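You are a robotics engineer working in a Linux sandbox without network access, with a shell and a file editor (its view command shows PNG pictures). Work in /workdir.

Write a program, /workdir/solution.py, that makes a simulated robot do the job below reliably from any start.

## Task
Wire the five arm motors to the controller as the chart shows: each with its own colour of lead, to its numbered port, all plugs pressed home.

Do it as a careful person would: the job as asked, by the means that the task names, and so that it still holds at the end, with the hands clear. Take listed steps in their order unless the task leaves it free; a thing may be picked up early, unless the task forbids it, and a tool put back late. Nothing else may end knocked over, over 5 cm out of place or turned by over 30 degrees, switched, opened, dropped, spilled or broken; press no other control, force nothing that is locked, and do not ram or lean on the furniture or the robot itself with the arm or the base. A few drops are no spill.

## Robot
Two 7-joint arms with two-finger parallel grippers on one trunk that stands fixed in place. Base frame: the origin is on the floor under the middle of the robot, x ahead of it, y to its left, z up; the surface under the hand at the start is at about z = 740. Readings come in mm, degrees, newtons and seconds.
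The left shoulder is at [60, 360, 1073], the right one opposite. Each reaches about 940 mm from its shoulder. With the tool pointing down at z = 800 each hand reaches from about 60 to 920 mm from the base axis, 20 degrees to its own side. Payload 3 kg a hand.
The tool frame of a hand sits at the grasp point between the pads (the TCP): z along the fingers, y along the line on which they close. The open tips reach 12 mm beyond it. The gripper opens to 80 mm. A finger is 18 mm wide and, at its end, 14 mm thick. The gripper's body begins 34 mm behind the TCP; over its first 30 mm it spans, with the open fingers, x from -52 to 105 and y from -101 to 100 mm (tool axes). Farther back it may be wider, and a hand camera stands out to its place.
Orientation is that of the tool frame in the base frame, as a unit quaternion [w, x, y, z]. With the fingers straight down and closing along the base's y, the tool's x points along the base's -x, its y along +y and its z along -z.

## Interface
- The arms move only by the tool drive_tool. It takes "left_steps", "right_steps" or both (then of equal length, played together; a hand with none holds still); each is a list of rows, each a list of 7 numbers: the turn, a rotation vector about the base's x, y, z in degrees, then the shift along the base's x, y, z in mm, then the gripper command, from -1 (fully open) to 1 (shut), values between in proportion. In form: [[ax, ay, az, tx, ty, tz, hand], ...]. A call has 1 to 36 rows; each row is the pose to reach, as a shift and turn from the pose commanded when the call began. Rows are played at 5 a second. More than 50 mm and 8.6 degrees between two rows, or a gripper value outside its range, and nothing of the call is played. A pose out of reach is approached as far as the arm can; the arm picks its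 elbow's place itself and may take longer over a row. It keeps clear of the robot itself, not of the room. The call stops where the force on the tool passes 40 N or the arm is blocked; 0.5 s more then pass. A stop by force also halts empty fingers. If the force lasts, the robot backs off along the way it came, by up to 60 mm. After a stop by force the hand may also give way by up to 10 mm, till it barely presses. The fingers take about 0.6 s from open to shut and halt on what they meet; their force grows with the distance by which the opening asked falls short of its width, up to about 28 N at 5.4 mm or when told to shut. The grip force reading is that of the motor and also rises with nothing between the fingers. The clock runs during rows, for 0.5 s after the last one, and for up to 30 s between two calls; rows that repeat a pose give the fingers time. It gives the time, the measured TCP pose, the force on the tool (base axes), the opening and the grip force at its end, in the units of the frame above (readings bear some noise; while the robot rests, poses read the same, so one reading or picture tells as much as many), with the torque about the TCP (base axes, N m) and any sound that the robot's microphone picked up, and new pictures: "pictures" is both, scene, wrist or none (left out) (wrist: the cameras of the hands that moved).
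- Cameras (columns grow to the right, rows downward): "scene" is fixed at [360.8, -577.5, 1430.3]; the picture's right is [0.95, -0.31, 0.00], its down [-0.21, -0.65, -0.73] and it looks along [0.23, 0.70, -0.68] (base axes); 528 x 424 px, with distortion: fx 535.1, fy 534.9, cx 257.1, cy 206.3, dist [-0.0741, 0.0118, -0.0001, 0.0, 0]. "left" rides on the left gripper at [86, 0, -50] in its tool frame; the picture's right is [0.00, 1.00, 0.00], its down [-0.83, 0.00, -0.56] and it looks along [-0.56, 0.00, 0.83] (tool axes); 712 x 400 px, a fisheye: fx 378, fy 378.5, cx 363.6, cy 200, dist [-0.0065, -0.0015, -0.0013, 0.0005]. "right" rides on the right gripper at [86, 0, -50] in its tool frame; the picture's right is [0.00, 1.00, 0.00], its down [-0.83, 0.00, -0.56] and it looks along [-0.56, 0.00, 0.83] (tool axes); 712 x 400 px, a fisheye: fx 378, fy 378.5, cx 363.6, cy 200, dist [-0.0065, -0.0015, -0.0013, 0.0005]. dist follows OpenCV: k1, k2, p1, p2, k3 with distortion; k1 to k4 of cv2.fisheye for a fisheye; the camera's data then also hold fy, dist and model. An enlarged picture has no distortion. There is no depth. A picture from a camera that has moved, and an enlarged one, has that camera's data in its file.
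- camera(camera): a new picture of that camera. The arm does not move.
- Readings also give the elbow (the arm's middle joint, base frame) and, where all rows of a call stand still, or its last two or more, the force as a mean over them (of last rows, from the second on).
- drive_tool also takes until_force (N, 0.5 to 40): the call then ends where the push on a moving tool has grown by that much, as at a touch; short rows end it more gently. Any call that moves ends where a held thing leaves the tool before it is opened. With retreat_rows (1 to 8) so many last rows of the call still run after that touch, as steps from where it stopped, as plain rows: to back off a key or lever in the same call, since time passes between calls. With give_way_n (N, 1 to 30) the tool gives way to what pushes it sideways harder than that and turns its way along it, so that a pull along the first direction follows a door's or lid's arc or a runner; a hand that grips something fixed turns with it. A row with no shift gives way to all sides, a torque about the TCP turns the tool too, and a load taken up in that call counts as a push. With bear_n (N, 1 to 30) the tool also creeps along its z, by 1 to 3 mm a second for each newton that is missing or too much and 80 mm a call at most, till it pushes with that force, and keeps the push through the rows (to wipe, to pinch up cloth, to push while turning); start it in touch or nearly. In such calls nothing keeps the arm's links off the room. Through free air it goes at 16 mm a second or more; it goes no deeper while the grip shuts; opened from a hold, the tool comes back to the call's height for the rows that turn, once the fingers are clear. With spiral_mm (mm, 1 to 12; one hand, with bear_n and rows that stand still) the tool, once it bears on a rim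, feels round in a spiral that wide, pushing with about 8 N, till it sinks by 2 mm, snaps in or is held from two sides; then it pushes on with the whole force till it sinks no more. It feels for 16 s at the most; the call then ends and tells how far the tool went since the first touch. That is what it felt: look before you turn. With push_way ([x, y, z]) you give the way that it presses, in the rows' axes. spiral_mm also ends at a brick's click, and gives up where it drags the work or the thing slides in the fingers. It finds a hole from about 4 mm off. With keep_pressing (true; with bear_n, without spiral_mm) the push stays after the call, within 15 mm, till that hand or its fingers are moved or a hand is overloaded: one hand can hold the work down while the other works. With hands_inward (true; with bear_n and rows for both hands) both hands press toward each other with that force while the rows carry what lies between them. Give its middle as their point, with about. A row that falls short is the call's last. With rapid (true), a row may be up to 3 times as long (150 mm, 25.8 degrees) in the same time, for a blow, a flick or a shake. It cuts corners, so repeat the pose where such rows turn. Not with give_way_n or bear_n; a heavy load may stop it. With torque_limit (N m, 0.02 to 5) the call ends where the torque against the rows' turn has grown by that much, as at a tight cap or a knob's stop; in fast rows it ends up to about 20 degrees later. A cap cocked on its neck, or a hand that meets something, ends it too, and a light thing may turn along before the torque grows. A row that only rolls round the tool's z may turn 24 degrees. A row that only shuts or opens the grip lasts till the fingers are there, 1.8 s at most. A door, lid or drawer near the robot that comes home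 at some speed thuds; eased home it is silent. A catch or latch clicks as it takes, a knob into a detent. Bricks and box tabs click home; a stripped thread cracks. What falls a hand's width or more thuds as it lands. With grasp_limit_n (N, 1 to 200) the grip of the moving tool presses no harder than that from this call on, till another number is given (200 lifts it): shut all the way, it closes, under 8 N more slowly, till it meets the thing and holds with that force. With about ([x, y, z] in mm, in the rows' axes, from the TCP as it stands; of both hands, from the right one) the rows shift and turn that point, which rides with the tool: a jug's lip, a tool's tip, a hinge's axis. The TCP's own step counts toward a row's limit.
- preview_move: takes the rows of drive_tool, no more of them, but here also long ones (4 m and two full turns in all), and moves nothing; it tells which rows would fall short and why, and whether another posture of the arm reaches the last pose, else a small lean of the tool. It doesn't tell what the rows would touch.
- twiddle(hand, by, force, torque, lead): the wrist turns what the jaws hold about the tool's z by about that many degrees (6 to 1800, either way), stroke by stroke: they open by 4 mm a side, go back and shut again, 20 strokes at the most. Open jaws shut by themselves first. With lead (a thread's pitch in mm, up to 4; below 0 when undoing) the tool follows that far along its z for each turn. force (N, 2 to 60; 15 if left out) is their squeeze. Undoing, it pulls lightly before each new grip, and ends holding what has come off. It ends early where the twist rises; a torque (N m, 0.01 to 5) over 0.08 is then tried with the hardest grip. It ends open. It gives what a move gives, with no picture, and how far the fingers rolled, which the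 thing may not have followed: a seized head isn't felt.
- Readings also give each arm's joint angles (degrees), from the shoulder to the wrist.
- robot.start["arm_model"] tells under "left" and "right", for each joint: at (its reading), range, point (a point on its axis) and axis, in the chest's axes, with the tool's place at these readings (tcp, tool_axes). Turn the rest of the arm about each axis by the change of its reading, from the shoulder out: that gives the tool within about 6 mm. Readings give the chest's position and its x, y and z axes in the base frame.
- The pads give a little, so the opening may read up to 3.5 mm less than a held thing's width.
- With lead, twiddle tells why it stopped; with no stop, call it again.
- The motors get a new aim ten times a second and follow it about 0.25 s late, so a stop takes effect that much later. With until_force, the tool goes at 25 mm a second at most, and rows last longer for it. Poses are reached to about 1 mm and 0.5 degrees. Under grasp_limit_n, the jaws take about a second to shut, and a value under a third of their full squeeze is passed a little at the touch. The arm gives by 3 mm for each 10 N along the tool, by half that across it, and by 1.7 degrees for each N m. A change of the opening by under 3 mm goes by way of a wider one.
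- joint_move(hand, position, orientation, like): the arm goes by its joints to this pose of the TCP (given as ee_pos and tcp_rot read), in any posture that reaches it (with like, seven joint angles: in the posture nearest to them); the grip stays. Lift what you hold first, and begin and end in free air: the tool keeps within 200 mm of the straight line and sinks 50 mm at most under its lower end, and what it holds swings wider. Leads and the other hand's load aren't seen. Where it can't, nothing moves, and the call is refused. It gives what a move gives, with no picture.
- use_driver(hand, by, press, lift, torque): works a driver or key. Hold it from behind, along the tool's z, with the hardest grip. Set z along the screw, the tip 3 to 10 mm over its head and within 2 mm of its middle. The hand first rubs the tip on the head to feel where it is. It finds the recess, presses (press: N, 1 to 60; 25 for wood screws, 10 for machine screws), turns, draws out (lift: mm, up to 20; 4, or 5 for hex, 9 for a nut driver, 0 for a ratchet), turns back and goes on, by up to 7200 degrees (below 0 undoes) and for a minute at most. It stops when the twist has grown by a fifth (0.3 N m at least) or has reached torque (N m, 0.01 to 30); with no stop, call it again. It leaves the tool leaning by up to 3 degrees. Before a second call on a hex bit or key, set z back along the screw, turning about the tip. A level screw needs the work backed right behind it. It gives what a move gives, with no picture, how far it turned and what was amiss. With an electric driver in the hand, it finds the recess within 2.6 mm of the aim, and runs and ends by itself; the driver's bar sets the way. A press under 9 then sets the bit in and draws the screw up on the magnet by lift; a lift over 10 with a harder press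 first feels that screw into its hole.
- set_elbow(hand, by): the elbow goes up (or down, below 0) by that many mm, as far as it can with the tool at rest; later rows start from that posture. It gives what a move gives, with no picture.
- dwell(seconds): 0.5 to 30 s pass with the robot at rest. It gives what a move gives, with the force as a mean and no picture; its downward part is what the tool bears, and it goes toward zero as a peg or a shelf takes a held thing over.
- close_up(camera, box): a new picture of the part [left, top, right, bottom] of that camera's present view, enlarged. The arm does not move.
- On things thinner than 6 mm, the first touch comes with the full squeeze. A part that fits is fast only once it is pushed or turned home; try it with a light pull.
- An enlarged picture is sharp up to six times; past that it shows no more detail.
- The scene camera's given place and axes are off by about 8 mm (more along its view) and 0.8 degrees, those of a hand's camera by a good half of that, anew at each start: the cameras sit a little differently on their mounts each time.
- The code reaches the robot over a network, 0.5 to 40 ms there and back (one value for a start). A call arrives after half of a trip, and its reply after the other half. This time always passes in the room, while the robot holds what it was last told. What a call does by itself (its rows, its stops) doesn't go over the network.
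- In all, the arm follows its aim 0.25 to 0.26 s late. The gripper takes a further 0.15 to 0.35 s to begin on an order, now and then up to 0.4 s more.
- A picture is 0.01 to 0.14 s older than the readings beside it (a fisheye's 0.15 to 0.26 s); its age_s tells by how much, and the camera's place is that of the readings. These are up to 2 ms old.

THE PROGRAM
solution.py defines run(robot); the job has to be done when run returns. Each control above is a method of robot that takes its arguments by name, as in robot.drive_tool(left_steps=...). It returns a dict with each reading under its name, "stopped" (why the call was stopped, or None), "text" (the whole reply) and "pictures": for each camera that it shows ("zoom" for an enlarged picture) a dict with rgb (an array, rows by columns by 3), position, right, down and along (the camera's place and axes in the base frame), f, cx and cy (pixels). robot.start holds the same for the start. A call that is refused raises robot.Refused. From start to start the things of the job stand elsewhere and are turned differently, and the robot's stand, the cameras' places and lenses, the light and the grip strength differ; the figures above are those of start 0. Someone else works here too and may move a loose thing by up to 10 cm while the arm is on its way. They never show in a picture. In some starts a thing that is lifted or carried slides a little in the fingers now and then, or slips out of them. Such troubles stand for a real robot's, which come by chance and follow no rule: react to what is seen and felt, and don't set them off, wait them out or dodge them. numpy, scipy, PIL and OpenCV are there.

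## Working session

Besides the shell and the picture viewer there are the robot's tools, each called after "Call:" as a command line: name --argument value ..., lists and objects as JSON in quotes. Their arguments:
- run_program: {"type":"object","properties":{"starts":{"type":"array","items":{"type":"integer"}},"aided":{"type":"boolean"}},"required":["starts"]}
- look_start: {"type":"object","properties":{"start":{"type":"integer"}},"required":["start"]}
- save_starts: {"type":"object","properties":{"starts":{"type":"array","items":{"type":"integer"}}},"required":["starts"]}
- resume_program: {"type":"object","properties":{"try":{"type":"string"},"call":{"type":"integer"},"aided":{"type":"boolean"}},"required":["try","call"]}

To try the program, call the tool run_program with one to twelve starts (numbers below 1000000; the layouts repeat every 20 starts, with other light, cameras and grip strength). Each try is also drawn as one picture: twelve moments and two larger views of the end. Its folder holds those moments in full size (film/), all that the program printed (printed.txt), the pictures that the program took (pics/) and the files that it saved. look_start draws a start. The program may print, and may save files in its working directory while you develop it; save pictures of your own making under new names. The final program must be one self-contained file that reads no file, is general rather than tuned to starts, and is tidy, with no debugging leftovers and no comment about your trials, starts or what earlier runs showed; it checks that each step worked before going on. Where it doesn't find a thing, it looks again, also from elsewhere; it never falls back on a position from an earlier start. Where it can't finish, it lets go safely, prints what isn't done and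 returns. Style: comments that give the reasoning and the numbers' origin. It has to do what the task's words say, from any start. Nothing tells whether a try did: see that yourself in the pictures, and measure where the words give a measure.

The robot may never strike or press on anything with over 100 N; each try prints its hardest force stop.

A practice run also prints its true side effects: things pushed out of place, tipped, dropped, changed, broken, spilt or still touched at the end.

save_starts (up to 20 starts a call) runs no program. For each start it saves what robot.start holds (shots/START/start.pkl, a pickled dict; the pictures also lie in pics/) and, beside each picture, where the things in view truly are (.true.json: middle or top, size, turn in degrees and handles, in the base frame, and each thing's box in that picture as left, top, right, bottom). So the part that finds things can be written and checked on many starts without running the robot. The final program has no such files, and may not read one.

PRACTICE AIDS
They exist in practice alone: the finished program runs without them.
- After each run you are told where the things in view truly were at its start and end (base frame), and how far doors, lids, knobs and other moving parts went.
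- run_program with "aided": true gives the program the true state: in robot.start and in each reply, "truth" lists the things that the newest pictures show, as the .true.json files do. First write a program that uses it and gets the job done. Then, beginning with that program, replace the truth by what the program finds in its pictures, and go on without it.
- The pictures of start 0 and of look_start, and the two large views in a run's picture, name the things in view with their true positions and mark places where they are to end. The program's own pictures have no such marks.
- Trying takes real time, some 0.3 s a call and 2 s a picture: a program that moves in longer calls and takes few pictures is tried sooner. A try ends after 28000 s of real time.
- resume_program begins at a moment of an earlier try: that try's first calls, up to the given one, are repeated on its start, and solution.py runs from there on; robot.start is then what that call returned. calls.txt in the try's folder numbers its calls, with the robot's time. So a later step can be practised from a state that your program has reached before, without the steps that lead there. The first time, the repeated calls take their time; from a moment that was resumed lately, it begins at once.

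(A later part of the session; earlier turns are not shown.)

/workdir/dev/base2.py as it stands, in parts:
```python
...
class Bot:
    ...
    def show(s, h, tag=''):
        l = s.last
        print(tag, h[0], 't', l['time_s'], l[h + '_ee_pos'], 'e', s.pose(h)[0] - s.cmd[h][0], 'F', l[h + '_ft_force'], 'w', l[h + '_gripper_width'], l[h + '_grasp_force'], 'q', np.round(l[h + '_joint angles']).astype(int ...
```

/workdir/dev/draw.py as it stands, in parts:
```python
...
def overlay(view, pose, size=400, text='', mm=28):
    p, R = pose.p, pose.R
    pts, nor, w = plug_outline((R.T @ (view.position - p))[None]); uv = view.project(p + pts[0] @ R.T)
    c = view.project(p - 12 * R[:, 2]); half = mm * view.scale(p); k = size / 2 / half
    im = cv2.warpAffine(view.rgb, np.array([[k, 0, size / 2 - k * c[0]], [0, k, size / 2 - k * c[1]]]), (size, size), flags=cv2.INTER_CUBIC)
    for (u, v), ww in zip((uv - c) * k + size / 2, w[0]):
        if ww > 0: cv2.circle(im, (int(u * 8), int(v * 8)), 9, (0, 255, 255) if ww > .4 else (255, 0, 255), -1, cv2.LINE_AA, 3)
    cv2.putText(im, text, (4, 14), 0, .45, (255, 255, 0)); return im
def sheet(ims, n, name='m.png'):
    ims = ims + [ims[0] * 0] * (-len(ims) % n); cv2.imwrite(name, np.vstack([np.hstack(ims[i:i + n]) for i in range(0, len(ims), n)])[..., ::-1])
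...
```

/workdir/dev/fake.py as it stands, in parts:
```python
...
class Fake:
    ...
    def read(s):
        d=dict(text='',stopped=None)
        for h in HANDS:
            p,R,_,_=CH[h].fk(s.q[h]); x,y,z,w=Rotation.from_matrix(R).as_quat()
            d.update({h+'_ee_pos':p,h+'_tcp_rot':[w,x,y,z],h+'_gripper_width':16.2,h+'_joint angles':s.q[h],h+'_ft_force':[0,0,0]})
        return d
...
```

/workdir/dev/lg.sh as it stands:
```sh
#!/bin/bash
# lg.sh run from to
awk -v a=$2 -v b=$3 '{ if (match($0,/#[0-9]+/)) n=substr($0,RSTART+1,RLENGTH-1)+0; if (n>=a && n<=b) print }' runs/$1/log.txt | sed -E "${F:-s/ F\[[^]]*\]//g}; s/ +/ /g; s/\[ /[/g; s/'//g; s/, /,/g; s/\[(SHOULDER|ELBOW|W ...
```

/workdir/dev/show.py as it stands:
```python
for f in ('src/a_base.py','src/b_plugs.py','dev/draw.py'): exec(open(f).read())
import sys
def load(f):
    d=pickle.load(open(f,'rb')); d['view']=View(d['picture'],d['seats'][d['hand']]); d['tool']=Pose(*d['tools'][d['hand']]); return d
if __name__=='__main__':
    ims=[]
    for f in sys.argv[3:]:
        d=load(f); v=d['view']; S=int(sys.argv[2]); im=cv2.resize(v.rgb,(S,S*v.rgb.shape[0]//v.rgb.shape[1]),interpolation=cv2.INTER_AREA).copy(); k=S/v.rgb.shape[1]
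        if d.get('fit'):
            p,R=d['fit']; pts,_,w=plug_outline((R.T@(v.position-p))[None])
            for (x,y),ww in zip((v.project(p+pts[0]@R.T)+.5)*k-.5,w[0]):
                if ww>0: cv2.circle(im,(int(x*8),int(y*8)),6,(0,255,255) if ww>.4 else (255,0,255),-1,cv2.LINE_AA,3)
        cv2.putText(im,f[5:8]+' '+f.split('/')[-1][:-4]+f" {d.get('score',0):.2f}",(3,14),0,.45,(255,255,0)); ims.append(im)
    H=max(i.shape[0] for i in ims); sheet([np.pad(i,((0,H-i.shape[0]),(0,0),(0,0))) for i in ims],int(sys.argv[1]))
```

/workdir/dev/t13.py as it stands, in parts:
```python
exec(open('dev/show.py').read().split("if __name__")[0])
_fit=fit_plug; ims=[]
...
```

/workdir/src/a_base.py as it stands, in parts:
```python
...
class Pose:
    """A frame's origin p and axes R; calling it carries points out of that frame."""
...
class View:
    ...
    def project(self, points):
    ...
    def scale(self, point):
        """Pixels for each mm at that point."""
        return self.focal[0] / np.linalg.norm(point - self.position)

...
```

```bash
cd /workdir && for r in 035_start101 035_start102; do echo == $r; grep -vE "^REGROUP|home #" runs/$r/printed.txt | cut -c1-200 | uniq -c | head -50; done; grep -E "^(STEP|REGROUP|SLIP)" runs/035_start101/log.txt | cut -c1-110 | head -70
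```

```text
== 035_start101
      1 Looking again: the board is not in sight
      1   calibrated (array([580.8,  -9.3, 790.1]), np.float64(0.14), {'left': array([-1.2,  0.9,  0.7, -0.1, -0.1, -0.7]), 'right': array([ 1.9,  0.2, -3.8,  0.1,  0.4, -0. ])}) from [576.   -5.3 790. ] in 4
      1   chart [ 769.7 -135.3  740.1] WAr2 SHy4 ELg1 WRb5 GRw3
      1 SLIP ('yellow', 'takeside', 1, 'any', 0.5) right [ 490.3 -181.5 1150.2]
      1    NOTE #28 ['heard: thud, thud']
      1 yellow lead: a plug slipped from the fingers
      1    NOTE #68 ['stopped in row 3 (left hand): the force on the tool passed its limit at 40 N (the readings are from after the stop); the commanded pose is now the measured one']
      1 yellow lead: stopped in row 3 (left hand): the force on the tool passed its limit at 40 N (the readings are from after the stop); the commanded pose is now the measured one
      1 SLIP ('green', 'set_port', 2, 'slant', 0.7) right [536.   45.5 884.2]
      1    NOTE #141 ['heard: thud']
      1 green lead: a plug slipped from the fingers
      1 SLIP ('red', 'set_motor', 2, 'slant', 0.6) right [534.9  48.1 881.3]
      1 red lead: a plug slipped from the fingers
      1    NOTE #296 ['heard: thud']
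      1    NOTE #302 ['heard: pop']
      1    NOTE #303 ['heard: thud', 'stopped in row 11 (left hand): the held thing left the tool; the commanded pose is now the measured one']
      1 red lead: a plug slipped from the fingers
      7 red lead: no plug of it is in sight and in reach
      1 SLIP ('blue', 'takeslant', 1, 'rear', 0.7) right [ 439.6  -55.  1392. ]
      1    NOTE #456 ['heard: thud, thud']
      1 blue lead: a plug slipped from the fingers
      1 blue lead: no plug of it is in sight and in reach
      1 blue lead: the plug hangs too crooked
      1    NOTE #525 ['heard: thud']
      1    NOTE #565 ['the right tool went since the first touch: [1.1, -1.1, -7.1]', 'heard: snap', 'stopped in row 2 (right hand): it sank and bears again, or is held from two sides; the commanded pose is n
     18 red lead: no plug of it is in sight and in reach
      1 Done: SHOULDER by the yellow lead to port 4
      1 Done: ELBOW by the green lead to port 1
      1 Done: GRIPPER by the white lead to port 3
      1 Not done: WAIST by the red lead to port 2
      1 Done: WRIST by the blue lead to port 5
      1 END #896 t2164.1 real 4162s cpu 951s ['1', '3', '4', '5', 'ELBOW', 'GRIPPER', 'SHOULDER', 'WRIST']
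== 035_start102
      1   calibrated (array([581. ,  39.8, 790. ]), np.float64(-0.02), {'left': array([  1.1,   2.8, -10.2,  -0.1,   0.5,  -0.5]), 'right': array([-0.7,  4.8,  3.1, -0.7, -0.2,  0.4])}) from [568.   42.7 790.
      1   chart [ 799.9 -105.6  740. ] WAr2 SHy4 ELg1 WRb5 GRw3
      1 SLIP ('yellow', 'set_port', 2, 'rear', 0.7) left [690.  -21.7 856.8]
      1 yellow lead: a plug slipped from the fingers
      1 SLIP ('green', 'set_motor', 1, 'slant', 0.8) right [534.3  98.3 884.9]
      1    NOTE #172 ['heard: thud']
      1 green lead: a plug slipped from the fingers
      1    NOTE #182 ['heard: pop']
      1 SLIP ('white', 'hand_over', 3, 'side', 0.3) right [ 451.1   -0.3 1040.2]
      1    NOTE #237 ['heard: thud']
      1 white lead: a plug slipped from the fingers
      8 white lead: it does not lie still
      1 SLIP ('blue', 'set_port', 1, 'rear', 0.8) right [ 668.3  -84.1 1006.3]
      1 blue lead: a plug slipped from the fingers
      1    NOTE #524 ['heard: pop']
      1 blue lead: no plug is seen hanging
      1    NOTE #590 ['heard: pop']
     18 white lead: it does not lie still
      1 Done: SHOULDER by the yellow lead to port 4
      1 Done: ELBOW by the green lead to port 1
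      1 Not done: GRIPPER by the white lead to port 3
      1 Done: WAIST by the red lead to port 2
      1 Done: WRIST by the blue lead to port 5
      1 END #1057 t3636.3 real 6569s cpu 1965s ['1', '2', '4', '5', 'ELBOW', 'SHOULDER', 'WAIST', 'WRIST']
STEP #16 t15.1 yellow {'left': None, 'right': None} [] 05:05:01
STEP #26 t40.9 yellow {'left': None, 'right': 'any'} [] 05:05:33
SLIP ('yellow', 'takeside', 1, 'any', 0.5) right [ 490.3 -181.5 1150.2]
REGROUP #30 t48.0 yellow setbacks 1 afresh False {'left': None, 'right': 'any'} []
STEP #34 t55.0 yellow {'left': None, 'right': None} [] 05:05:48
STEP #43 t74.0 yellow {'left': None, 'right': 'any'} [] 05:06:15
STEP #60 t127.0 yellow {'left': 'side', 'right': 'any'} [] 05:08:05
REGROUP #69 t139.5 yellow setbacks 2 afresh False {'left': None, 'right': 'rear'} []
STEP #71 t144.4 yellow {'left': None, 'right': 'rear'} [] 05:08:39
STEP #79 t167.2 yellow {'left': 'slant', 'right': 'rear'} [] 05:09:28
STEP #88 t180.6 yellow {'left': 'slant', 'right': None} ['4'] 05:10:10
STEP #97 t200.3 green {'left': None, 'right': None} ['SHOULDER', '4'] 05:10:48
STEP #106 t222.8 green {'left': 'any', 'right': None} ['SHOULDER', '4'] 05:11:22
STEP #118 t260.1 green {'left': 'any', 'right': 'side'} ['SHOULDER', '4'] 05:12:56
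STEP #126 t272.4 green {'left': 'rear', 'right': None} ['SHOULDER', '4'] 05:13:24
STEP #135 t296.8 green {'left': 'rear', 'right': 'slant'} ['SHOULDER', '4'] 05:14:25
SLIP ('green', 'set_port', 2, 'slant', 0.7) right [536.   45.5 884.2]
REGROUP #143 t306.7 green setbacks 1 afresh False {'left': 'rear', 'right': 'slant'} ['SHOULDER', '4']
STEP #145 t312.1 green {'left': 'rear', 'right': None} ['SHOULDER', '4'] 05:15:09
STEP #155 t341.3 green {'left': 'rear', 'right': 'slant'} ['SHOULDER', '4'] 05:16:23
STEP #164 t355.4 green {'left': None, 'right': 'slant'} ['SHOULDER', '4', '1'] 05:17:02
STEP #176 t377.8 white {'left': None, 'right': None} ['ELBOW', 'SHOULDER', '4', '1'] 05:18:02
STEP #186 t401.8 white {'left': 'any', 'right': None} ['ELBOW', 'SHOULDER', '4', '1'] 05:18:31
STEP #196 t431.6 white {'left': 'any', 'right': 'side'} ['ELBOW', 'SHOULDER', '4', '1'] 05:19:30
STEP #198 t436.4 white {'left': None, 'right': 'any'} ['ELBOW', 'SHOULDER', '4', '1'] 05:19:41
STEP #208 t470.4 white {'left': 'side', 'right': 'any'} ['ELBOW', 'SHOULDER', '4', '1'] 05:21:01
STEP #216 t482.0 white {'left': None, 'right': 'rear'} ['ELBOW', 'SHOULDER', '4', '1'] 05:21:27
STEP #225 t506.2 white {'left': 'slant', 'right': 'rear'} ['ELBOW', 'SHOULDER', '4', '1'] 05:22:26
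STEP #234 t523.0 white {'left': 'slant', 'right': None} ['ELBOW', 'SHOULDER', '1', '4', '3'] 05:23:15
STEP #244 t542.8 red {'left': None, 'right': None} ['ELBOW', 'SHOULDER', '1', '4', '3', 'GRIPPER'] 05:24:04
STEP #254 t564.6 red {'left': 'any', 'right': None} ['ELBOW', 'SHOULDER', '1', '4', '3', 'GRIPPER'] 05:24:33
STEP #261 t587.7 red {'left': 'any', 'right': 'side'} ['ELBOW', 'SHOULDER', '1', '4', '3', 'GRIPPER'] 05:25:18
STEP #269 t600.0 red {'left': 'rear', 'right': None} ['ELBOW', 'SHOULDER', '1', '4', '3', 'GRIPPER'] 05:25:43
STEP #278 t625.0 red {'left': 'rear', 'right': 'slant'} ['ELBOW', 'SHOULDER', '1', '4', '3', 'GRIPPER'] 05:26:
STEP #287 t641.8 red {'left': None, 'right': 'slant'} ['ELBOW', 'SHOULDER', '1', '4', '2', '3', 'GRIPPER'] 05:
SLIP ('red', 'set_motor', 2, 'slant', 0.6) right [534.9  48.1 881.3]
REGROUP #294 t654.2 red setbacks 1 afresh False {'left': None, 'right': 'slant'} ['ELBOW', 'SHOULDER', '1', '4
STEP #298 t662.2 red {'left': None, 'right': None} ['ELBOW', 'SHOULDER', '1', '4', '2', '3', 'GRIPPER'] 05:28:
STEP #302 t673.9 red {'left': 'rear', 'right': None} ['ELBOW', 'SHOULDER', '1', '4', '3', 'GRIPPER'] 05:28:37
REGROUP #303 t676.6 red setbacks 2 afresh False {'left': 'rear', 'right': None} ['ELBOW', 'SHOULDER', '1', '4'
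STEP #308 t686.6 red {'left': None, 'right': None} ['ELBOW', 'SHOULDER', '1', '4', '3', 'GRIPPER'] 05:28:52
REGROUP #313 t698.6 red setbacks 3 afresh True {'left': None, 'right': None} ['ELBOW', 'SHOULDER', '1', '4', '
STEP #317 t710.3 red {'left': None, 'right': None} ['ELBOW', 'SHOULDER', '1', '4', '3', 'GRIPPER'] 05:29:21
REGROUP #332 t748.2 red setbacks 4 afresh False {'left': None, 'right': None} ['ELBOW', 'SHOULDER', '1', '4', 
STEP #336 t759.6 red {'left': None, 'right': None} ['ELBOW', 'SHOULDER', '1', '4', '3', 'GRIPPER'] 05:30:33
REGROUP #350 t795.1 red setbacks 5 afresh False {'left': None, 'right': None} ['ELBOW', 'SHOULDER', '1', '4', 
STEP #354 t806.1 red {'left': None, 'right': None} ['ELBOW', 'SHOULDER', '1', '4', '3', 'GRIPPER'] 05:31:40
REGROUP #368 t838.3 red setbacks 6 afresh True {'left': None, 'right': None} ['ELBOW', 'SHOULDER', '1', '4', '
STEP #372 t849.7 red {'left': None, 'right': None} ['ELBOW', 'SHOULDER', '1', '4', '3', 'GRIPPER'] 05:32:40
REGROUP #383 t875.7 red setbacks 7 afresh False {'left': None, 'right': None} ['ELBOW', 'SHOULDER', '1', '4', 
STEP #387 t886.3 red {'left': None, 'right': None} ['ELBOW', 'SHOULDER', '1', '4', '3', 'GRIPPER'] 05:33:33
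REGROUP #402 t921.7 red setbacks 8 afresh False {'left': None, 'right': None} ['ELBOW', 'SHOULDER', '1', '4', 
STEP #406 t932.8 red {'left': None, 'right': None} ['ELBOW', 'SHOULDER', '1', '4', '3', 'GRIPPER'] 05:34:38
REGROUP #420 t967.5 red setbacks 9 afresh True {'left': None, 'right': None} ['ELBOW', 'SHOULDER', '1', '4', '
STEP #424 t977.8 blue {'left': None, 'right': None} ['ELBOW', 'SHOULDER', '1', '4', '3', 'GRIPPER'] 05:35:43
STEP #432 t994.6 blue {'left': None, 'right': 'any'} ['ELBOW', 'SHOULDER', '1', '4', '3', 'GRIPPER'] 05:36:05
STEP #446 t1036.1 blue {'left': 'side', 'right': 'any'} ['ELBOW', 'SHOULDER', '1', '4', '3', 'GRIPPER'] 05:37:
STEP #454 t1048.2 blue {'left': None, 'right': 'rear'} ['ELBOW', 'SHOULDER', '1', '4', '3', 'GRIPPER'] 05:38:0
SLIP ('blue', 'takeslant', 1, 'rear', 0.7) right [ 439.6  -55.  1392. ]
REGROUP #458 t1054.5 blue setbacks 1 afresh False {'left': None, 'right': 'rear'} ['ELBOW', 'SHOULDER', '1', '
STEP #462 t1065.4 blue {'left': None, 'right': None} ['ELBOW', 'SHOULDER', '1', '4', '3', 'GRIPPER'] 05:38:30
REGROUP #467 t1076.2 blue setbacks 2 afresh False {'left': None, 'right': None} ['ELBOW', 'SHOULDER', '1', '4'
STEP #471 t1085.6 blue {'left': None, 'right': None} ['ELBOW', 'SHOULDER', '1', '4', '3', 'GRIPPER'] 05:39:01
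STEP #480 t1106.5 blue {'left': None, 'right': 'any'} ['ELBOW', 'SHOULDER', '1', '4', '3', 'GRIPPER'] 05:39:35
STEP #488 t1137.2 blue {'left': 'side', 'right': 'any'} ['ELBOW', 'SHOULDER', '1', '4', '3', 'GRIPPER'] 05:40:
STEP #497 t1151.0 blue {'left': None, 'right': 'rear'} ['ELBOW', 'SHOULDER', '1', '4', '3', 'GRIPPER'] 05:41:1
REGROUP #500 t1155.2 blue setbacks 3 afresh True {'left': None, 'right': 'rear'} ['ELBOW', 'SHOULDER', '1', '4
STEP #505 t1177.8 blue {'left': None, 'right': None} ['ELBOW', 'SHOULDER', '1', '4', '3', 'GRIPPER'] 05:42:15
STEP #515 t1198.7 blue {'left': 'any', 'right': None} ['ELBOW', 'SHOULDER', '1', '4', '3', 'GRIPPER'] 05:42:42
STEP #523 t1226.3 blue {'left': 'any', 'right': 'side'} ['ELBOW', 'SHOULDER', '1', '4', '3', 'GRIPPER'] 05:43:
```

View /workdir/runs/035_start101/film.png

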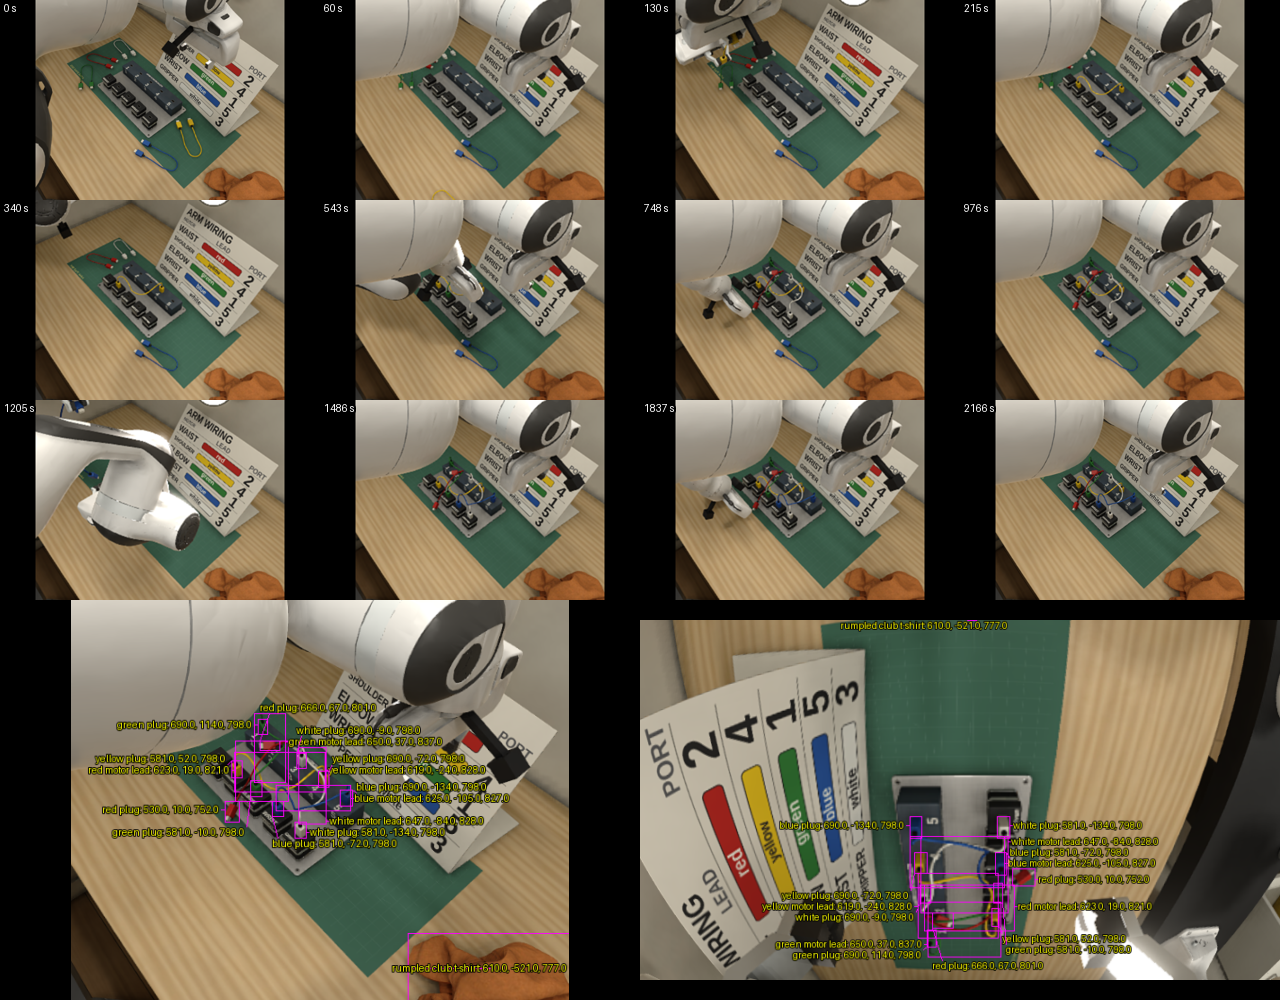

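```bash
cd /workdir && W=230 F='s/ e-?[0-9]+//g' bash dev/lg.sh 035_start101 59 70; echo; W=230 F='s/ q\[[^]]*\]//g' bash dev/lg.sh 035_start101 289 333
```

```text
 #59 t125.4 n8 l [446.4,8.8,994.7] F[-0.1,0.0,-0.5] w54.1 q[13 5 11 143 102 70 -140]
 #60 t127.0 n1 l [446.5,9.0,994.8] F[-1.2,0.0,-0.5] w16.2 q[13 5 11 143 102 70 -140]
STEP #60 t127.0 yellow {left: side,right: any} [] 05:08:05
 #61 t129.7 n11 l [451.6,0.0,1040.3] F[-0.6,0.0,-0.5] w16.2 q[17 -7 17 140 83 45 -119] r [450.3,-109.2,1181.2] F[-0.8,0.7,0.4] w16.1 q[30 -23 -3 130 18 65 -69]
 #62 t130.8 n1 r [450.4,-109.2,1180.7] F[0.6,-0.5,-0.1] w40.0 q[30 -23 -3 130 18 65 -69]
 held #63 0.50 moved [3.3 -0.6 2.6] [0. -0.1 -0.3] c [451. -9.9 1040.3] yaw 0 tilt 35 | true [452.0,-7.0,1041.0] yaw 0 tilt 24
 #64 t133.4 n9 r [452.0,-28.1,1066.5] F[0.2,0.2,0.3] w40.0 q[40 -12 -5 139 44 41 -87]
 #65 t135.3 n7 {until_force: 7} r [450.7,-17.7,1052.7] F[-1.3,-1.0,2.4] w40.3 q[40 -10 -4 139 46 39 -88]
 #66 t136.4 n1 r [451.2,-18.3,1052.5] F[1.1,-0.5,3.3] w16.4 q[40 -10 -4 139 46 39 -88]
 #67 t137.5 n1 l [450.6,-0.0,1040.1] F[-3.2,1.5,-2.6] w43.9 q[17 -7 17 140 83 45 -119]
 #68 t138.6 n6 l [450.9,11.7,1047.4] F[0.7,-0.9,0.2] w44.2 q[16 -9 16 141 82 47 -118] r [449.9,-17.6,1053.3] F[0.3,-0.3,-0.1] w16.4 q[40 -10 -4 139 46 39 -88]
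 NOTE #68 [stopped in row 3 (left hand): the force on the tool passed its limit at 40 N (the readings are from after the stop); the commanded pose is now the measured one]
 #69 t139.5 n2 l [449.9,-0.4,1039.6] F[0.3,1.4,-0.4] w44.2 q[17 -7 17 140 83 45 -119] r [451.0,-17.5,1053.2] F[-1.0,-1.6,0.7] w16.4 q[40 -10 -4 139 47 38 -88]
REGROUP #69 t139.5 yellow setbacks 2 afresh False {left: None,right: rear} []
 #70 t140.7 n1 l [449.9,-0.5,1039.4] F[-0.8,0.9,-0.9] w34.2 q[17 -7 17 140 83 45 -119]

 aside #289 0.68 moved [1. -0.1 -0.7] [-0.1 -0. 0.2] c [532.5 -14.2 875.1] yaw -25 tilt 13 | true [532.0,-15.0,875.0] yaw -25 tilt 13
 held #290 0.67 moved [-0. 0.6 0.2] [0.2 0. -0.1] c [532.1 -13.8 875. ] yaw -25 tilt 13 | true [532.0,-15.0,875.0] yaw -25 tilt 13
 #291 t650.8 n13 l [630.2,291.5,1079.7] F[0.6,0.4,0.9] w30.1 e350 r [534.9,48.1,881.3] F[0.1,0.7,0.2] w16.4 e-144
SLIP (red,set_motor,2,slant,0.6) right [534.9 48.1 881.3]
 #292 t652.2 n3 r [534.9,48.1,881.1] F[0.2,0.5,-0.3] w36.4 e-144
 #293 t653.5 n1 r [534.9,48.1,881.1] F[0.2,-0.2,-0.2] w0.4 e-144
 #294 t654.2 n1 r [534.9,48.1,881.1] F[-0.6,0.4,0.4] w0.4 e-144
REGROUP #294 t654.2 red setbacks 1 afresh False {left: None,right: slant} 
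 #295 t655.5 n1 r [534.9,48.1,881.1] F[0.1,0.4,0.1] w34.0 e-144
 #296 t660.0 n20 r [630.9,-308.8,1081.0] F[-0.5,0.1,0.3] w34.0 e-304
 NOTE #296 [heard: thud]
 #297 t661.3 n1 l [630.3,291.1,1080.1] F[0.2,0.2,-1.0] w34.0 e350
 #298 t662.2 n2 l [630.3,291.1,1080.1] F[-0.1,-0.5,-0.3] w34.0 e350
STEP #298 t662.2 red {left: None,right: None}  05:28:16
 #299 t667.5 n24 l [689.2,52.5,831.8] F[1.2,0.9,-0.7] w34.0 e250 r [631.7,-309.2,1078.8] F[0.2,0.4,-0.5] w34.0 e-304
 #300 t669.4 n7 {until_force: 7} l [690.5,53.2,813.1] F[0.6,0.9,0.1] w34.0 e251
 #301 t670.8 n1 l [690.5,52.7,813.5] F[1.2,-2.1,0.6] w16.3 e251
 #302 t673.9 n13 l [689.2,53.6,838.6] F[-0.8,-0.6,-0.1] w16.3 e254
 NOTE #302 [heard: pop]
STEP #302 t673.9 red {left: rear,right: None}  05:28:37
 #303 t676.6 n31 l [604.2,52.8,1103.9] F[-1.3,-0.7,1.8] w0.1 e303 r [630.4,-307.7,1079.8] F[-0.4,1.4,1.6] w54.2 e-305
 NOTE #303 [heard: thud,stopped in row 11 (left hand): the held thing left the tool; the commanded pose is now the measured one]
REGROUP #303 t676.6 red setbacks 2 afresh False {left: rear,right: None} 
 #304 t679.5 n0 joint_move r [630.1,-307.5,1079.8] F[-0.1,-0.3,0.0] w54.2 e-351
 #305 t680.4 n1 r [630.1,-307.5,1079.8] F[-0.2,0.7,0.2] w34.3 e-351
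 #306 t681.3 n2 r [631.6,-308.7,1080.0] F[0.2,0.0,-0.4] w34.3 e-351
 #307 t682.4 n1 l [606.1,53.9,1099.1] F[0.2,0.4,0.5] w34.1 e299
 #308 t686.6 n18 l [630.7,291.5,1078.8] F[1.1,0.0,-0.2] w34.1 e348
STEP #308 t686.6 red {left: None,right: None}  05:28:52
 #309 t688.0 n2 l [630.7,291.4,1078.8] F[0.6,0.2,0.5] w50.0 e348 r [631.5,-308.7,1080.1] F[-0.6,-0.5,-0.5] w49.8 e-351
 lying #310 0.7s [] | true [(666.0,67.0,801.0,-126.0),(530.0,10.0,752.0,-178.0)]
 lying #311 0.5s [(1.22,528,14,-134)] | true [(666.0,67.0,801.0,-126.0),(530.0,10.0,752.0,-178.0)]
 #312 t698.6 n21 l [510.0,14.7,843.2] F[-0.2,0.5,0.6] w50.0 e246 r [631.7,-309.6,1080.3] F[-0.4,0.4,0.4] w49.8 e-351
 lying #313 0.7s [(0.91,546,11,-165)] | true [(666.0,67.0,801.0,-126.0),(530.0,10.0,752.0,-178.0)]
 lying #313 1.5s [] | true [(690.0,-9.0,798.0,-89.0),(581.0,-134.0,798.0,90.0)]
 lying #313 0.2s [] | true [(478.0,-196.0,746.0,19.0),(519.0,-182.0,746.0,19.0)]
 lying #313 0.4s [] | true [(581.0,52.0,798.0,90.0),(690.0,-72.0,798.0,-90.0)]
 lying #313 0.5s [] | true [(581.0,-10.0,798.0,-89.0),(690.0,114.0,798.0,-90.0)]
REGROUP #313 t698.6 red setbacks 3 afresh True {left: None,right: None} 
 #314 t703.4 n1 l [509.9,14.5,843.2] F[0.2,0.1,-0.2] w33.9 e246
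 #315 t708.3 n22 l [630.0,291.4,1079.3] F[1.7,0.8,-0.3] w33.9 e344
 #316 t709.4 n1 r [631.8,-309.5,1080.3] F[0.5,0.3,-2.0] w34.1 e-353
 #317 t710.3 n2 r [631.7,-309.6,1080.3] F[-0.3,-0.2,-0.1] w34.1 e-352
STEP #317 t710.3 red {left: None,right: None}  05:29:21
 #318 t711.7 n2 l [629.9,291.0,1080.1] F[0.7,-0.3,0.2] w50.0 e343 r [631.7,-309.6,1080.3] F[-0.2,-0.3,0.0] w50.1 e-352
 lying #319 0.9s [(0.86,527,5,-179)] | true [(666.0,67.0,801.0,-126.0),(530.0,10.0,752.0,-178.0)]
 lying #320 0.7s [(1.21,529,14,-134)] | true [(666.0,67.0,801.0,-126.0),(530.0,10.0,752.0,-178.0)]
 #321 t719.3 n7 l [650.0,160.6,1080.8] F[-0.1,0.3,-0.2] w50.0 e308 r [652.6,-180.1,1080.5] F[0.1,0.4,-0.6] w50.1 e-327
 lying #322 0.8s [(0.86,527,9,-175)] | true [(666.0,67.0,801.0,-126.0),(530.0,10.0,752.0,-178.0)]
 lying #323 0.8s [(1.23,528,13,-141),(0.84,666,71,148)] | true [(666.0,67.0,801.0,-126.0),(530.0,10.0,752.0,-178.0)]
 #324 t726.9 n9 l [450.5,190.3,1060.5] F[-0.5,-0.3,0.0] w50.0 e378 r [450.9,-207.9,1060.4] F[1.1,-0.6,0.8] w50.1 e-340
 lying #325 0.5s [(1.11,529,7,-176)] | true [(666.0,67.0,801.0,-126.0),(530.0,10.0,752.0,-178.0)]
 lying #326 0.7s [(1.21,532,15,-144)] | true [(666.0,67.0,801.0,-126.0),(530.0,10.0,752.0,-178.0)]
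 #327 t735.4 n10 l [580.3,382.2,1078.0] F[-0.3,0.0,-0.3] w50.0 e370 r [580.5,-398.7,1080.0] F[0.1,-0.1,0.3] w50.1 e-364
 #328 t737.0 n0 joint_move l [580.2,381.9,1077.9] F[-0.2,-0.2,0.7] w50.0 e359
 lying #329 0.8s [(0.89,527,3,178)] | true [(666.0,67.0,801.0,-126.0),(530.0,10.0,752.0,-178.0)]
 lying #330 0.3s [] | true [(666.0,67.0,801.0,-126.0),(530.0,10.0,752.0,-178.0)]
 #331 t748.2 n20 l [473.7,6.3,842.4] F[-0.8,-0.5,1.0] w50.0 e309 r [632.0,-308.3,1079.2] F[-0.4,1.1,0.8] w50.1 e-354
 lying #332 0.5s [(0.83,550,11,-166)] | true [(666.0,67.0,801.0,-126.0),(530.0,10.0,752.0,-178.0)]
 lying #332 1.2s [] | true [(690.0,-9.0,798.0,-89.0),(581.0,-134.0,798.0,90.0)]
 lying #332 0.3s [] | true [(478.0,-196.0,746.0,19.0),(519.0,-182.0,746.0,19.0)]
 lying #332 0.6s [] | true [(581.0,52.0,798.0,90.0),(690.0,-72.0,798.0,-90.0)]
 lying #332 0.6s [] | true [(581.0,-10.0,798.0,-89.0),(690.0,114.0,798.0,-90.0)]
REGROUP #332 t748.2 red setbacks 4 afresh False {left: None,right: None} 
 #333 t752.6 n1 l [473.7,6.3,842.5] F[0.3,-0.3,0.6] w34.2 e305
```

```bash
cd /workdir && W=250 bash dev/lg.sh 035_start102 233 275 | sed -E 's/ q\[[^]]*\]//g'
```

```text
 #233 t549.2 n11 l [450.7,110.5,1180.1] w16.0 e340 r [451.1,-0.1,1040.3] w16.7 e-326
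 #234 t550.4 n1 l [450.7,110.4,1180.1] w40.0 e340
 held #235 0.88 moved [-0.1 0.4 -1.1] [0. 0.9 0.2] c [450.7 9.1 1044.4] yaw -0 tilt 36 | true [451.0,9.0,1044.0] yaw -1 tilt 36
 #236 t551.5 n2 l [450.9,100.0,1166.6] w40.0 e341
SLIP (white,hand_over,3,side,0.3) right [451.1 -0.3 1040.2]
 #237 t553.0 n3 r [451.2,-0.2,1040.1] w36.2 e-326
 NOTE #237 [heard: thud]
 #238 t554.1 n1 r [451.2,-0.2,1040.1] w0.0 e-326
 #239 t554.9 n1 r [451.2,-0.2,1040.1] w0.0 e-326
REGROUP #239 t554.9 white setbacks 1 afresh False {left: None,right: side} 
 #240 t556.0 n1 r [451.2,-0.2,1040.1] w34.0 e-326
 #241 t559.7 n16 r [630.2,-260.1,1079.2] w34.0 e-342
 #242 t561.4 n1 l [450.9,100.1,1166.6] w34.3 e341
 #243 t564.9 n15 l [631.1,339.6,1079.7] w34.3 e359
STEP #243 t564.9 white {left: None,right: None}  05:25:28
 #244 t566.3 n2 l [631.1,339.6,1079.7] w50.2 e359 r [631.0,-260.2,1079.6] w50.0 e-344
 lying #245 2.3s [] | true [(372.0,-26.0,754.0,9.0),(494.0,-4.0,748.0,31.0)]
 lying #246 4.3s [(1.12,494,-2,-60)] | true [(372.0,-26.0,754.0,9.0),(494.0,-4.0,748.0,31.0)]
 #247 t581.4 n23 l [631.0,339.7,1079.7] w50.2 e360 r [477.0,7.0,845.7] w50.0 e-246
 lying #248 2.3s [(0.93,494,-4,-68),(0.93,495,-4,-68)] | true [(372.0,-26.0,754.0,9.0),(494.0,-4.0,748.0,31.0)]
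 lying #248 0.2s [] | true [(433.0,-136.0,746.0,34.0),(470.0,-111.0,746.0,34.0)]
 lying #248 0.2s [] | true [(581.0,102.0,798.0,-90.0),(690.0,-22.0,798.0,-90.0)]
 lying #248 0.2s [] | true [(581.0,40.0,798.0,-89.0),(690.0,164.0,798.0,-90.0)]
 lying #248 0.2s [] | true [(632.0,251.0,746.0,-1.0),(664.0,245.0,746.0,-4.0)]
 #249 t592.1 n34 l [630.8,339.8,1080.5] w50.2 e360 r [472.5,10.5,842.4] w50.0 e-256
 lying #250 1.1s [(1.18,494,-5,-58)] | true [(372.0,-26.0,754.0,9.0),(494.0,-4.0,748.0,31.0)]
 lying #250 0.2s [] | true [(433.0,-136.0,746.0,34.0),(470.0,-111.0,746.0,34.0)]
 lying #250 0.2s [] | true [(581.0,102.0,798.0,-90.0),(690.0,-22.0,798.0,-90.0)]
 lying #250 0.3s [] | true [(581.0,40.0,798.0,-89.0),(690.0,164.0,798.0,-90.0)]
 lying #250 0.3s [] | true [(632.0,251.0,746.0,-1.0),(664.0,245.0,746.0,-4.0)]
 #251 t601.9 n34 l [631.6,339.4,1079.6] w50.2 e358 r [477.0,3.2,844.7] w50.0 e-249
 lying #252 2.5s [(0.95,495,-5,-68),(0.95,495,-5,-68)] | true [(372.0,-26.0,754.0,9.0),(494.0,-4.0,748.0,31.0)]
 lying #252 0.2s [] | true [(433.0,-136.0,746.0,34.0),(470.0,-111.0,746.0,34.0)]
 lying #252 0.2s [] | true [(581.0,102.0,798.0,-90.0),(690.0,-22.0,798.0,-90.0)]
 lying #252 0.2s [] | true [(581.0,40.0,798.0,-89.0),(690.0,164.0,798.0,-90.0)]
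 lying #252 0.2s [] | true [(632.0,251.0,746.0,-1.0),(664.0,245.0,746.0,-4.0)]
 #253 t613.0 n34 l [631.3,339.6,1079.8] w50.2 e358 r [473.5,9.8,841.9] w50.0 e-256
 lying #254 1.1s [(1.19,494,-5,-58)] | true [(372.0,-26.0,754.0,9.0),(494.0,-4.0,748.0,31.0)]
 lying #254 0.3s [] | true [(433.0,-136.0,746.0,34.0),(470.0,-111.0,746.0,34.0)]
 lying #254 0.2s [] | true [(581.0,102.0,798.0,-90.0),(690.0,-22.0,798.0,-90.0)]
 lying #254 0.3s [] | true [(581.0,40.0,798.0,-89.0),(690.0,164.0,798.0,-90.0)]
 lying #254 0.3s [] | true [(632.0,251.0,746.0,-1.0),(664.0,245.0,746.0,-4.0)]
REGROUP #254 t613.0 white setbacks 2 afresh False {left: None,right: None} 
 #255 t616.5 n1 r [473.4,9.8,842.0] w33.7 e-256
 #256 t621.0 n20 r [631.7,-259.7,1080.8] w33.7 e-349
 #257 t622.2 n1 l [631.4,339.5,1079.7] w34.4 e358
 #258 t623.1 n2 l [631.5,340.2,1079.9] w34.4 e358
STEP #258 t623.1 white {left: None,right: None}  05:26:39
 #259 t624.5 n2 l [631.0,340.1,1079.7] w49.9 e359 r [631.2,-259.9,1080.4] w50.1 e-349
 lying #260 2.6s [] | true [(372.0,-26.0,754.0,9.0),(494.0,-4.0,748.0,31.0)]
 lying #261 3.8s [(1.19,494,-2,-61),(0.81,769,105,-142)] | true [(372.0,-26.0,754.0,9.0),(494.0,-4.0,748.0,31.0)]
 #262 t636.3 n7 l [650.5,210.5,1079.6] w49.9 e332 r [650.6,-129.7,1079.8] w50.1 e-324
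 lying #263 5.8s [(0.94,365,-32,-85),(0.87,547,189,96)] | true [(372.0,-26.0,754.0,9.0),(494.0,-4.0,748.0,31.0)]
 lying #264 5.3s [(0.88,563,44,-100),(0.84,548,95,-99),(1.23,494,-3,-58),(0.86,549,-36,176)] | true [(372.0,-26.0,754.0,9.0),(494.0,-4.0,748.0,31.0)]
 #265 t653.1 n9 l [451.2,239.1,1060.2] w49.9 e343 r [450.7,-160.2,1060.2] w50.1 e-328
 lying #266 8.1s [(0.83,624,-92,31),(0.88,369,-34,-77),(0.95,369,-33,-77)] | true [(372.0,-26.0,754.0,9.0),(494.0,-4.0,748.0,31.0)]
 lying #267 7.2s [(1.04,495,-3,-63)] | true [(372.0,-26.0,754.0,9.0),(494.0,-4.0,748.0,31.0)]
 #268 t674.4 n10 l [581.9,429.7,1080.0] w49.9 e368 r [581.6,-350.9,1080.2] w50.1 e-352
 lying #269 5.5s [(0.82,762,80,109),(0.84,762,80,108)] | true [(372.0,-26.0,754.0,9.0),(494.0,-4.0,748.0,31.0)]
 lying #270 4.6s [(0.84,569,-31,-105),(1.14,494,-2,-62)] | true [(372.0,-26.0,754.0,9.0),(494.0,-4.0,748.0,31.0)]
 #271 t693.5 n16 l [630.6,339.8,1079.8] w49.9 e359 r [368.5,-37.3,846.0] w50.1 e-288
 lying #272 2.8s [(1.13,495,-4,-71),(1.12,495,-4,-71)] | true [(372.0,-26.0,754.0,9.0),(494.0,-4.0,748.0,31.0)]
 lying #272 0.2s [] | true [(433.0,-136.0,746.0,34.0),(470.0,-111.0,746.0,34.0)]
 lying #272 0.2s [] | true [(581.0,102.0,798.0,-90.0),(690.0,-22.0,798.0,-90.0)]
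 lying #272 0.2s [] | true [(581.0,40.0,798.0,-89.0),(690.0,164.0,798.0,-90.0)]
 lying #272 0.2s [] | true [(632.0,251.0,746.0,-1.0),(664.0,245.0,746.0,-4.0)]
 #273 t701.5 n17 l [630.9,340.3,1080.3] w49.9 e357 r [474.2,11.3,841.5] w50.1 e-253
 lying #274 0.8s [(1.22,494,-5,-58)] | true [(372.0,-26.0,754.0,9.0),(494.0,-4.0,748.0,31.0)]
 lying #274 0.2s [] | true [(433.0,-136.0,746.0,34.0),(470.0,-111.0,746.0,34.0)]
 lying #274 0.2s [] | true [(581.0,102.0,798.0,-90.0),(690.0,-22.0,798.0,-90.0)]
 lying #274 0.2s [] | true [(581.0,40.0,798.0,-89.0),(690.0,164.0,798.0,-90.0)]
 lying #274 0.2s [] | true [(632.0,251.0,746.0,-1.0),(664.0,245.0,746.0,-4.0)]
 #275 t710.8 n34 l [631.3,340.1,1080.0] w49.9 e355 r [477.2,5.0,846.2] w50.1 e-250
```

```bash
cd /workdir && cat > /tmp/v.py <<'EOF'
import sys; sys.argv=sys.argv[:1]
exec(open('dev/show.py').read().rsplit("if __name__",1)[0])
ims=[]
for f,pt in (('311_lying_red',[530,10,752]),('313_lying_red',[530,10,752]),('323_lying_red',[530,10,752]),('323_lying_red',[666,67,801]),('325_lying_red',[530,10,752]),('332_lying_red',[530,10,752]),('322_lying_red',[666,67,801])):
    d=load(f'runs/035_start101/{f}.pkl'); v=d['view']; pt=np.array(pt,float); c=v.project(pt); half=80*v.scale(pt); S=400; k=S/2/half
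    im=cv2.warpAffine(v.rgb,np.array([[k,0,S/2-k*c[0]],[0,k,S/2-k*c[1]]]),(S,S),flags=cv2.INTER_CUBIC); cv2.putText(im,f,(3,14),0,.5,(255,255,0)); ims.append(im)
d=load('runs/035_start101/063_held_yellow.pkl'); ims.append(overlay(d['view'],Pose(*d['fit']),400,'063',34))
print([ {k:v for k,v in t.items() if k!='box'} for t in load('runs/035_start101/323_lying_red.pkl')['truth'] if 'red' in t['name']])
sheet(ims,4)
EOF
python3 /tmp/v.py; W=200 bash dev/lg.sh 035_start101 43 59 | grep hang
```

```text
[{'name': 'red motor lead', 'centre': [623.0, 19.0, 821.0], 'corners': [[549.0, 18.0, 761.0], [549.0, 18.0, 761.0], [690.0, 36.0, 816.0], [682.0, 53.0, 802.0]], 'top_z': 858.0}, {'name': 'red plug', 'centre': [666.0, 67.0, 801.0], 'size': [17.0, 12.0, 32.0], 'yaw': -126.0, 'tilt': 85, 'foot_top_z': [789.0, 812.0]}, {'name': 'red plug', 'centre': [530.0, 10.0, 752.0], 'size': [17.0, 12.0, 32.0], 'yaw': -178.0, 'tilt': 66, 'foot_top_z': [737.0, 767.0]}]
 hang #45 0.79 guess [450.8 0. 998. ] c [421.1 15.4 1001.9] yaw 57 tilt 8 | true [456.0,24.0,1000.0] yaw 48 tilt 2
 hang #46 0.80 guess [450.8 0. 998. ] c [463.2 -9.2 996.4] yaw 56 tilt 3 | true [460.0,-7.0,997.0] yaw 53 tilt 7
 hang #47 0.80 guess [450.8 0. 998. ] c [443.8 -8.7 997.3] yaw 58 tilt 3 | true [444.0,-8.0,998.0] yaw 54 tilt 7
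 hang #48 0.79 guess [450.8 0. 998. ] c [443.8 -8.5 997.3] yaw 58 tilt 3 | true [444.0,-8.0,998.0] yaw 54 tilt 7
 hang #50 0.69 guess [451.2 -0.1 998. ] c [446.9 -1.4 1001.7] yaw -2 tilt 10 | true [447.0,3.0,998.0] yaw -2 tilt 8
 hang #52 0.64 guess [446.9 -1.4 1001.7] c [447.8 2.5 999.6] yaw -4 tilt 7 | true [448.0,3.0,998.0] yaw -3 tilt 8
 hang #54 0.70 guess [447.8 2.5 999.6] c [448. -0.6 1001.8] yaw -4 tilt 9 | true [448.0,3.0,998.0] yaw -3 tilt 8
 hang #56 0.69 guess [448. -0.6 1001.8] c [447.7 2.9 999.1] yaw -3 tilt 7 | true [449.0,3.0,998.0] yaw -3 tilt 7
 hang #58 0.68 guess [447.7 2.9 999.1] c [448.1 2. 1002.6] yaw -2 tilt 12 | true [449.0,3.0,998.0] yaw -3 tilt 7
```

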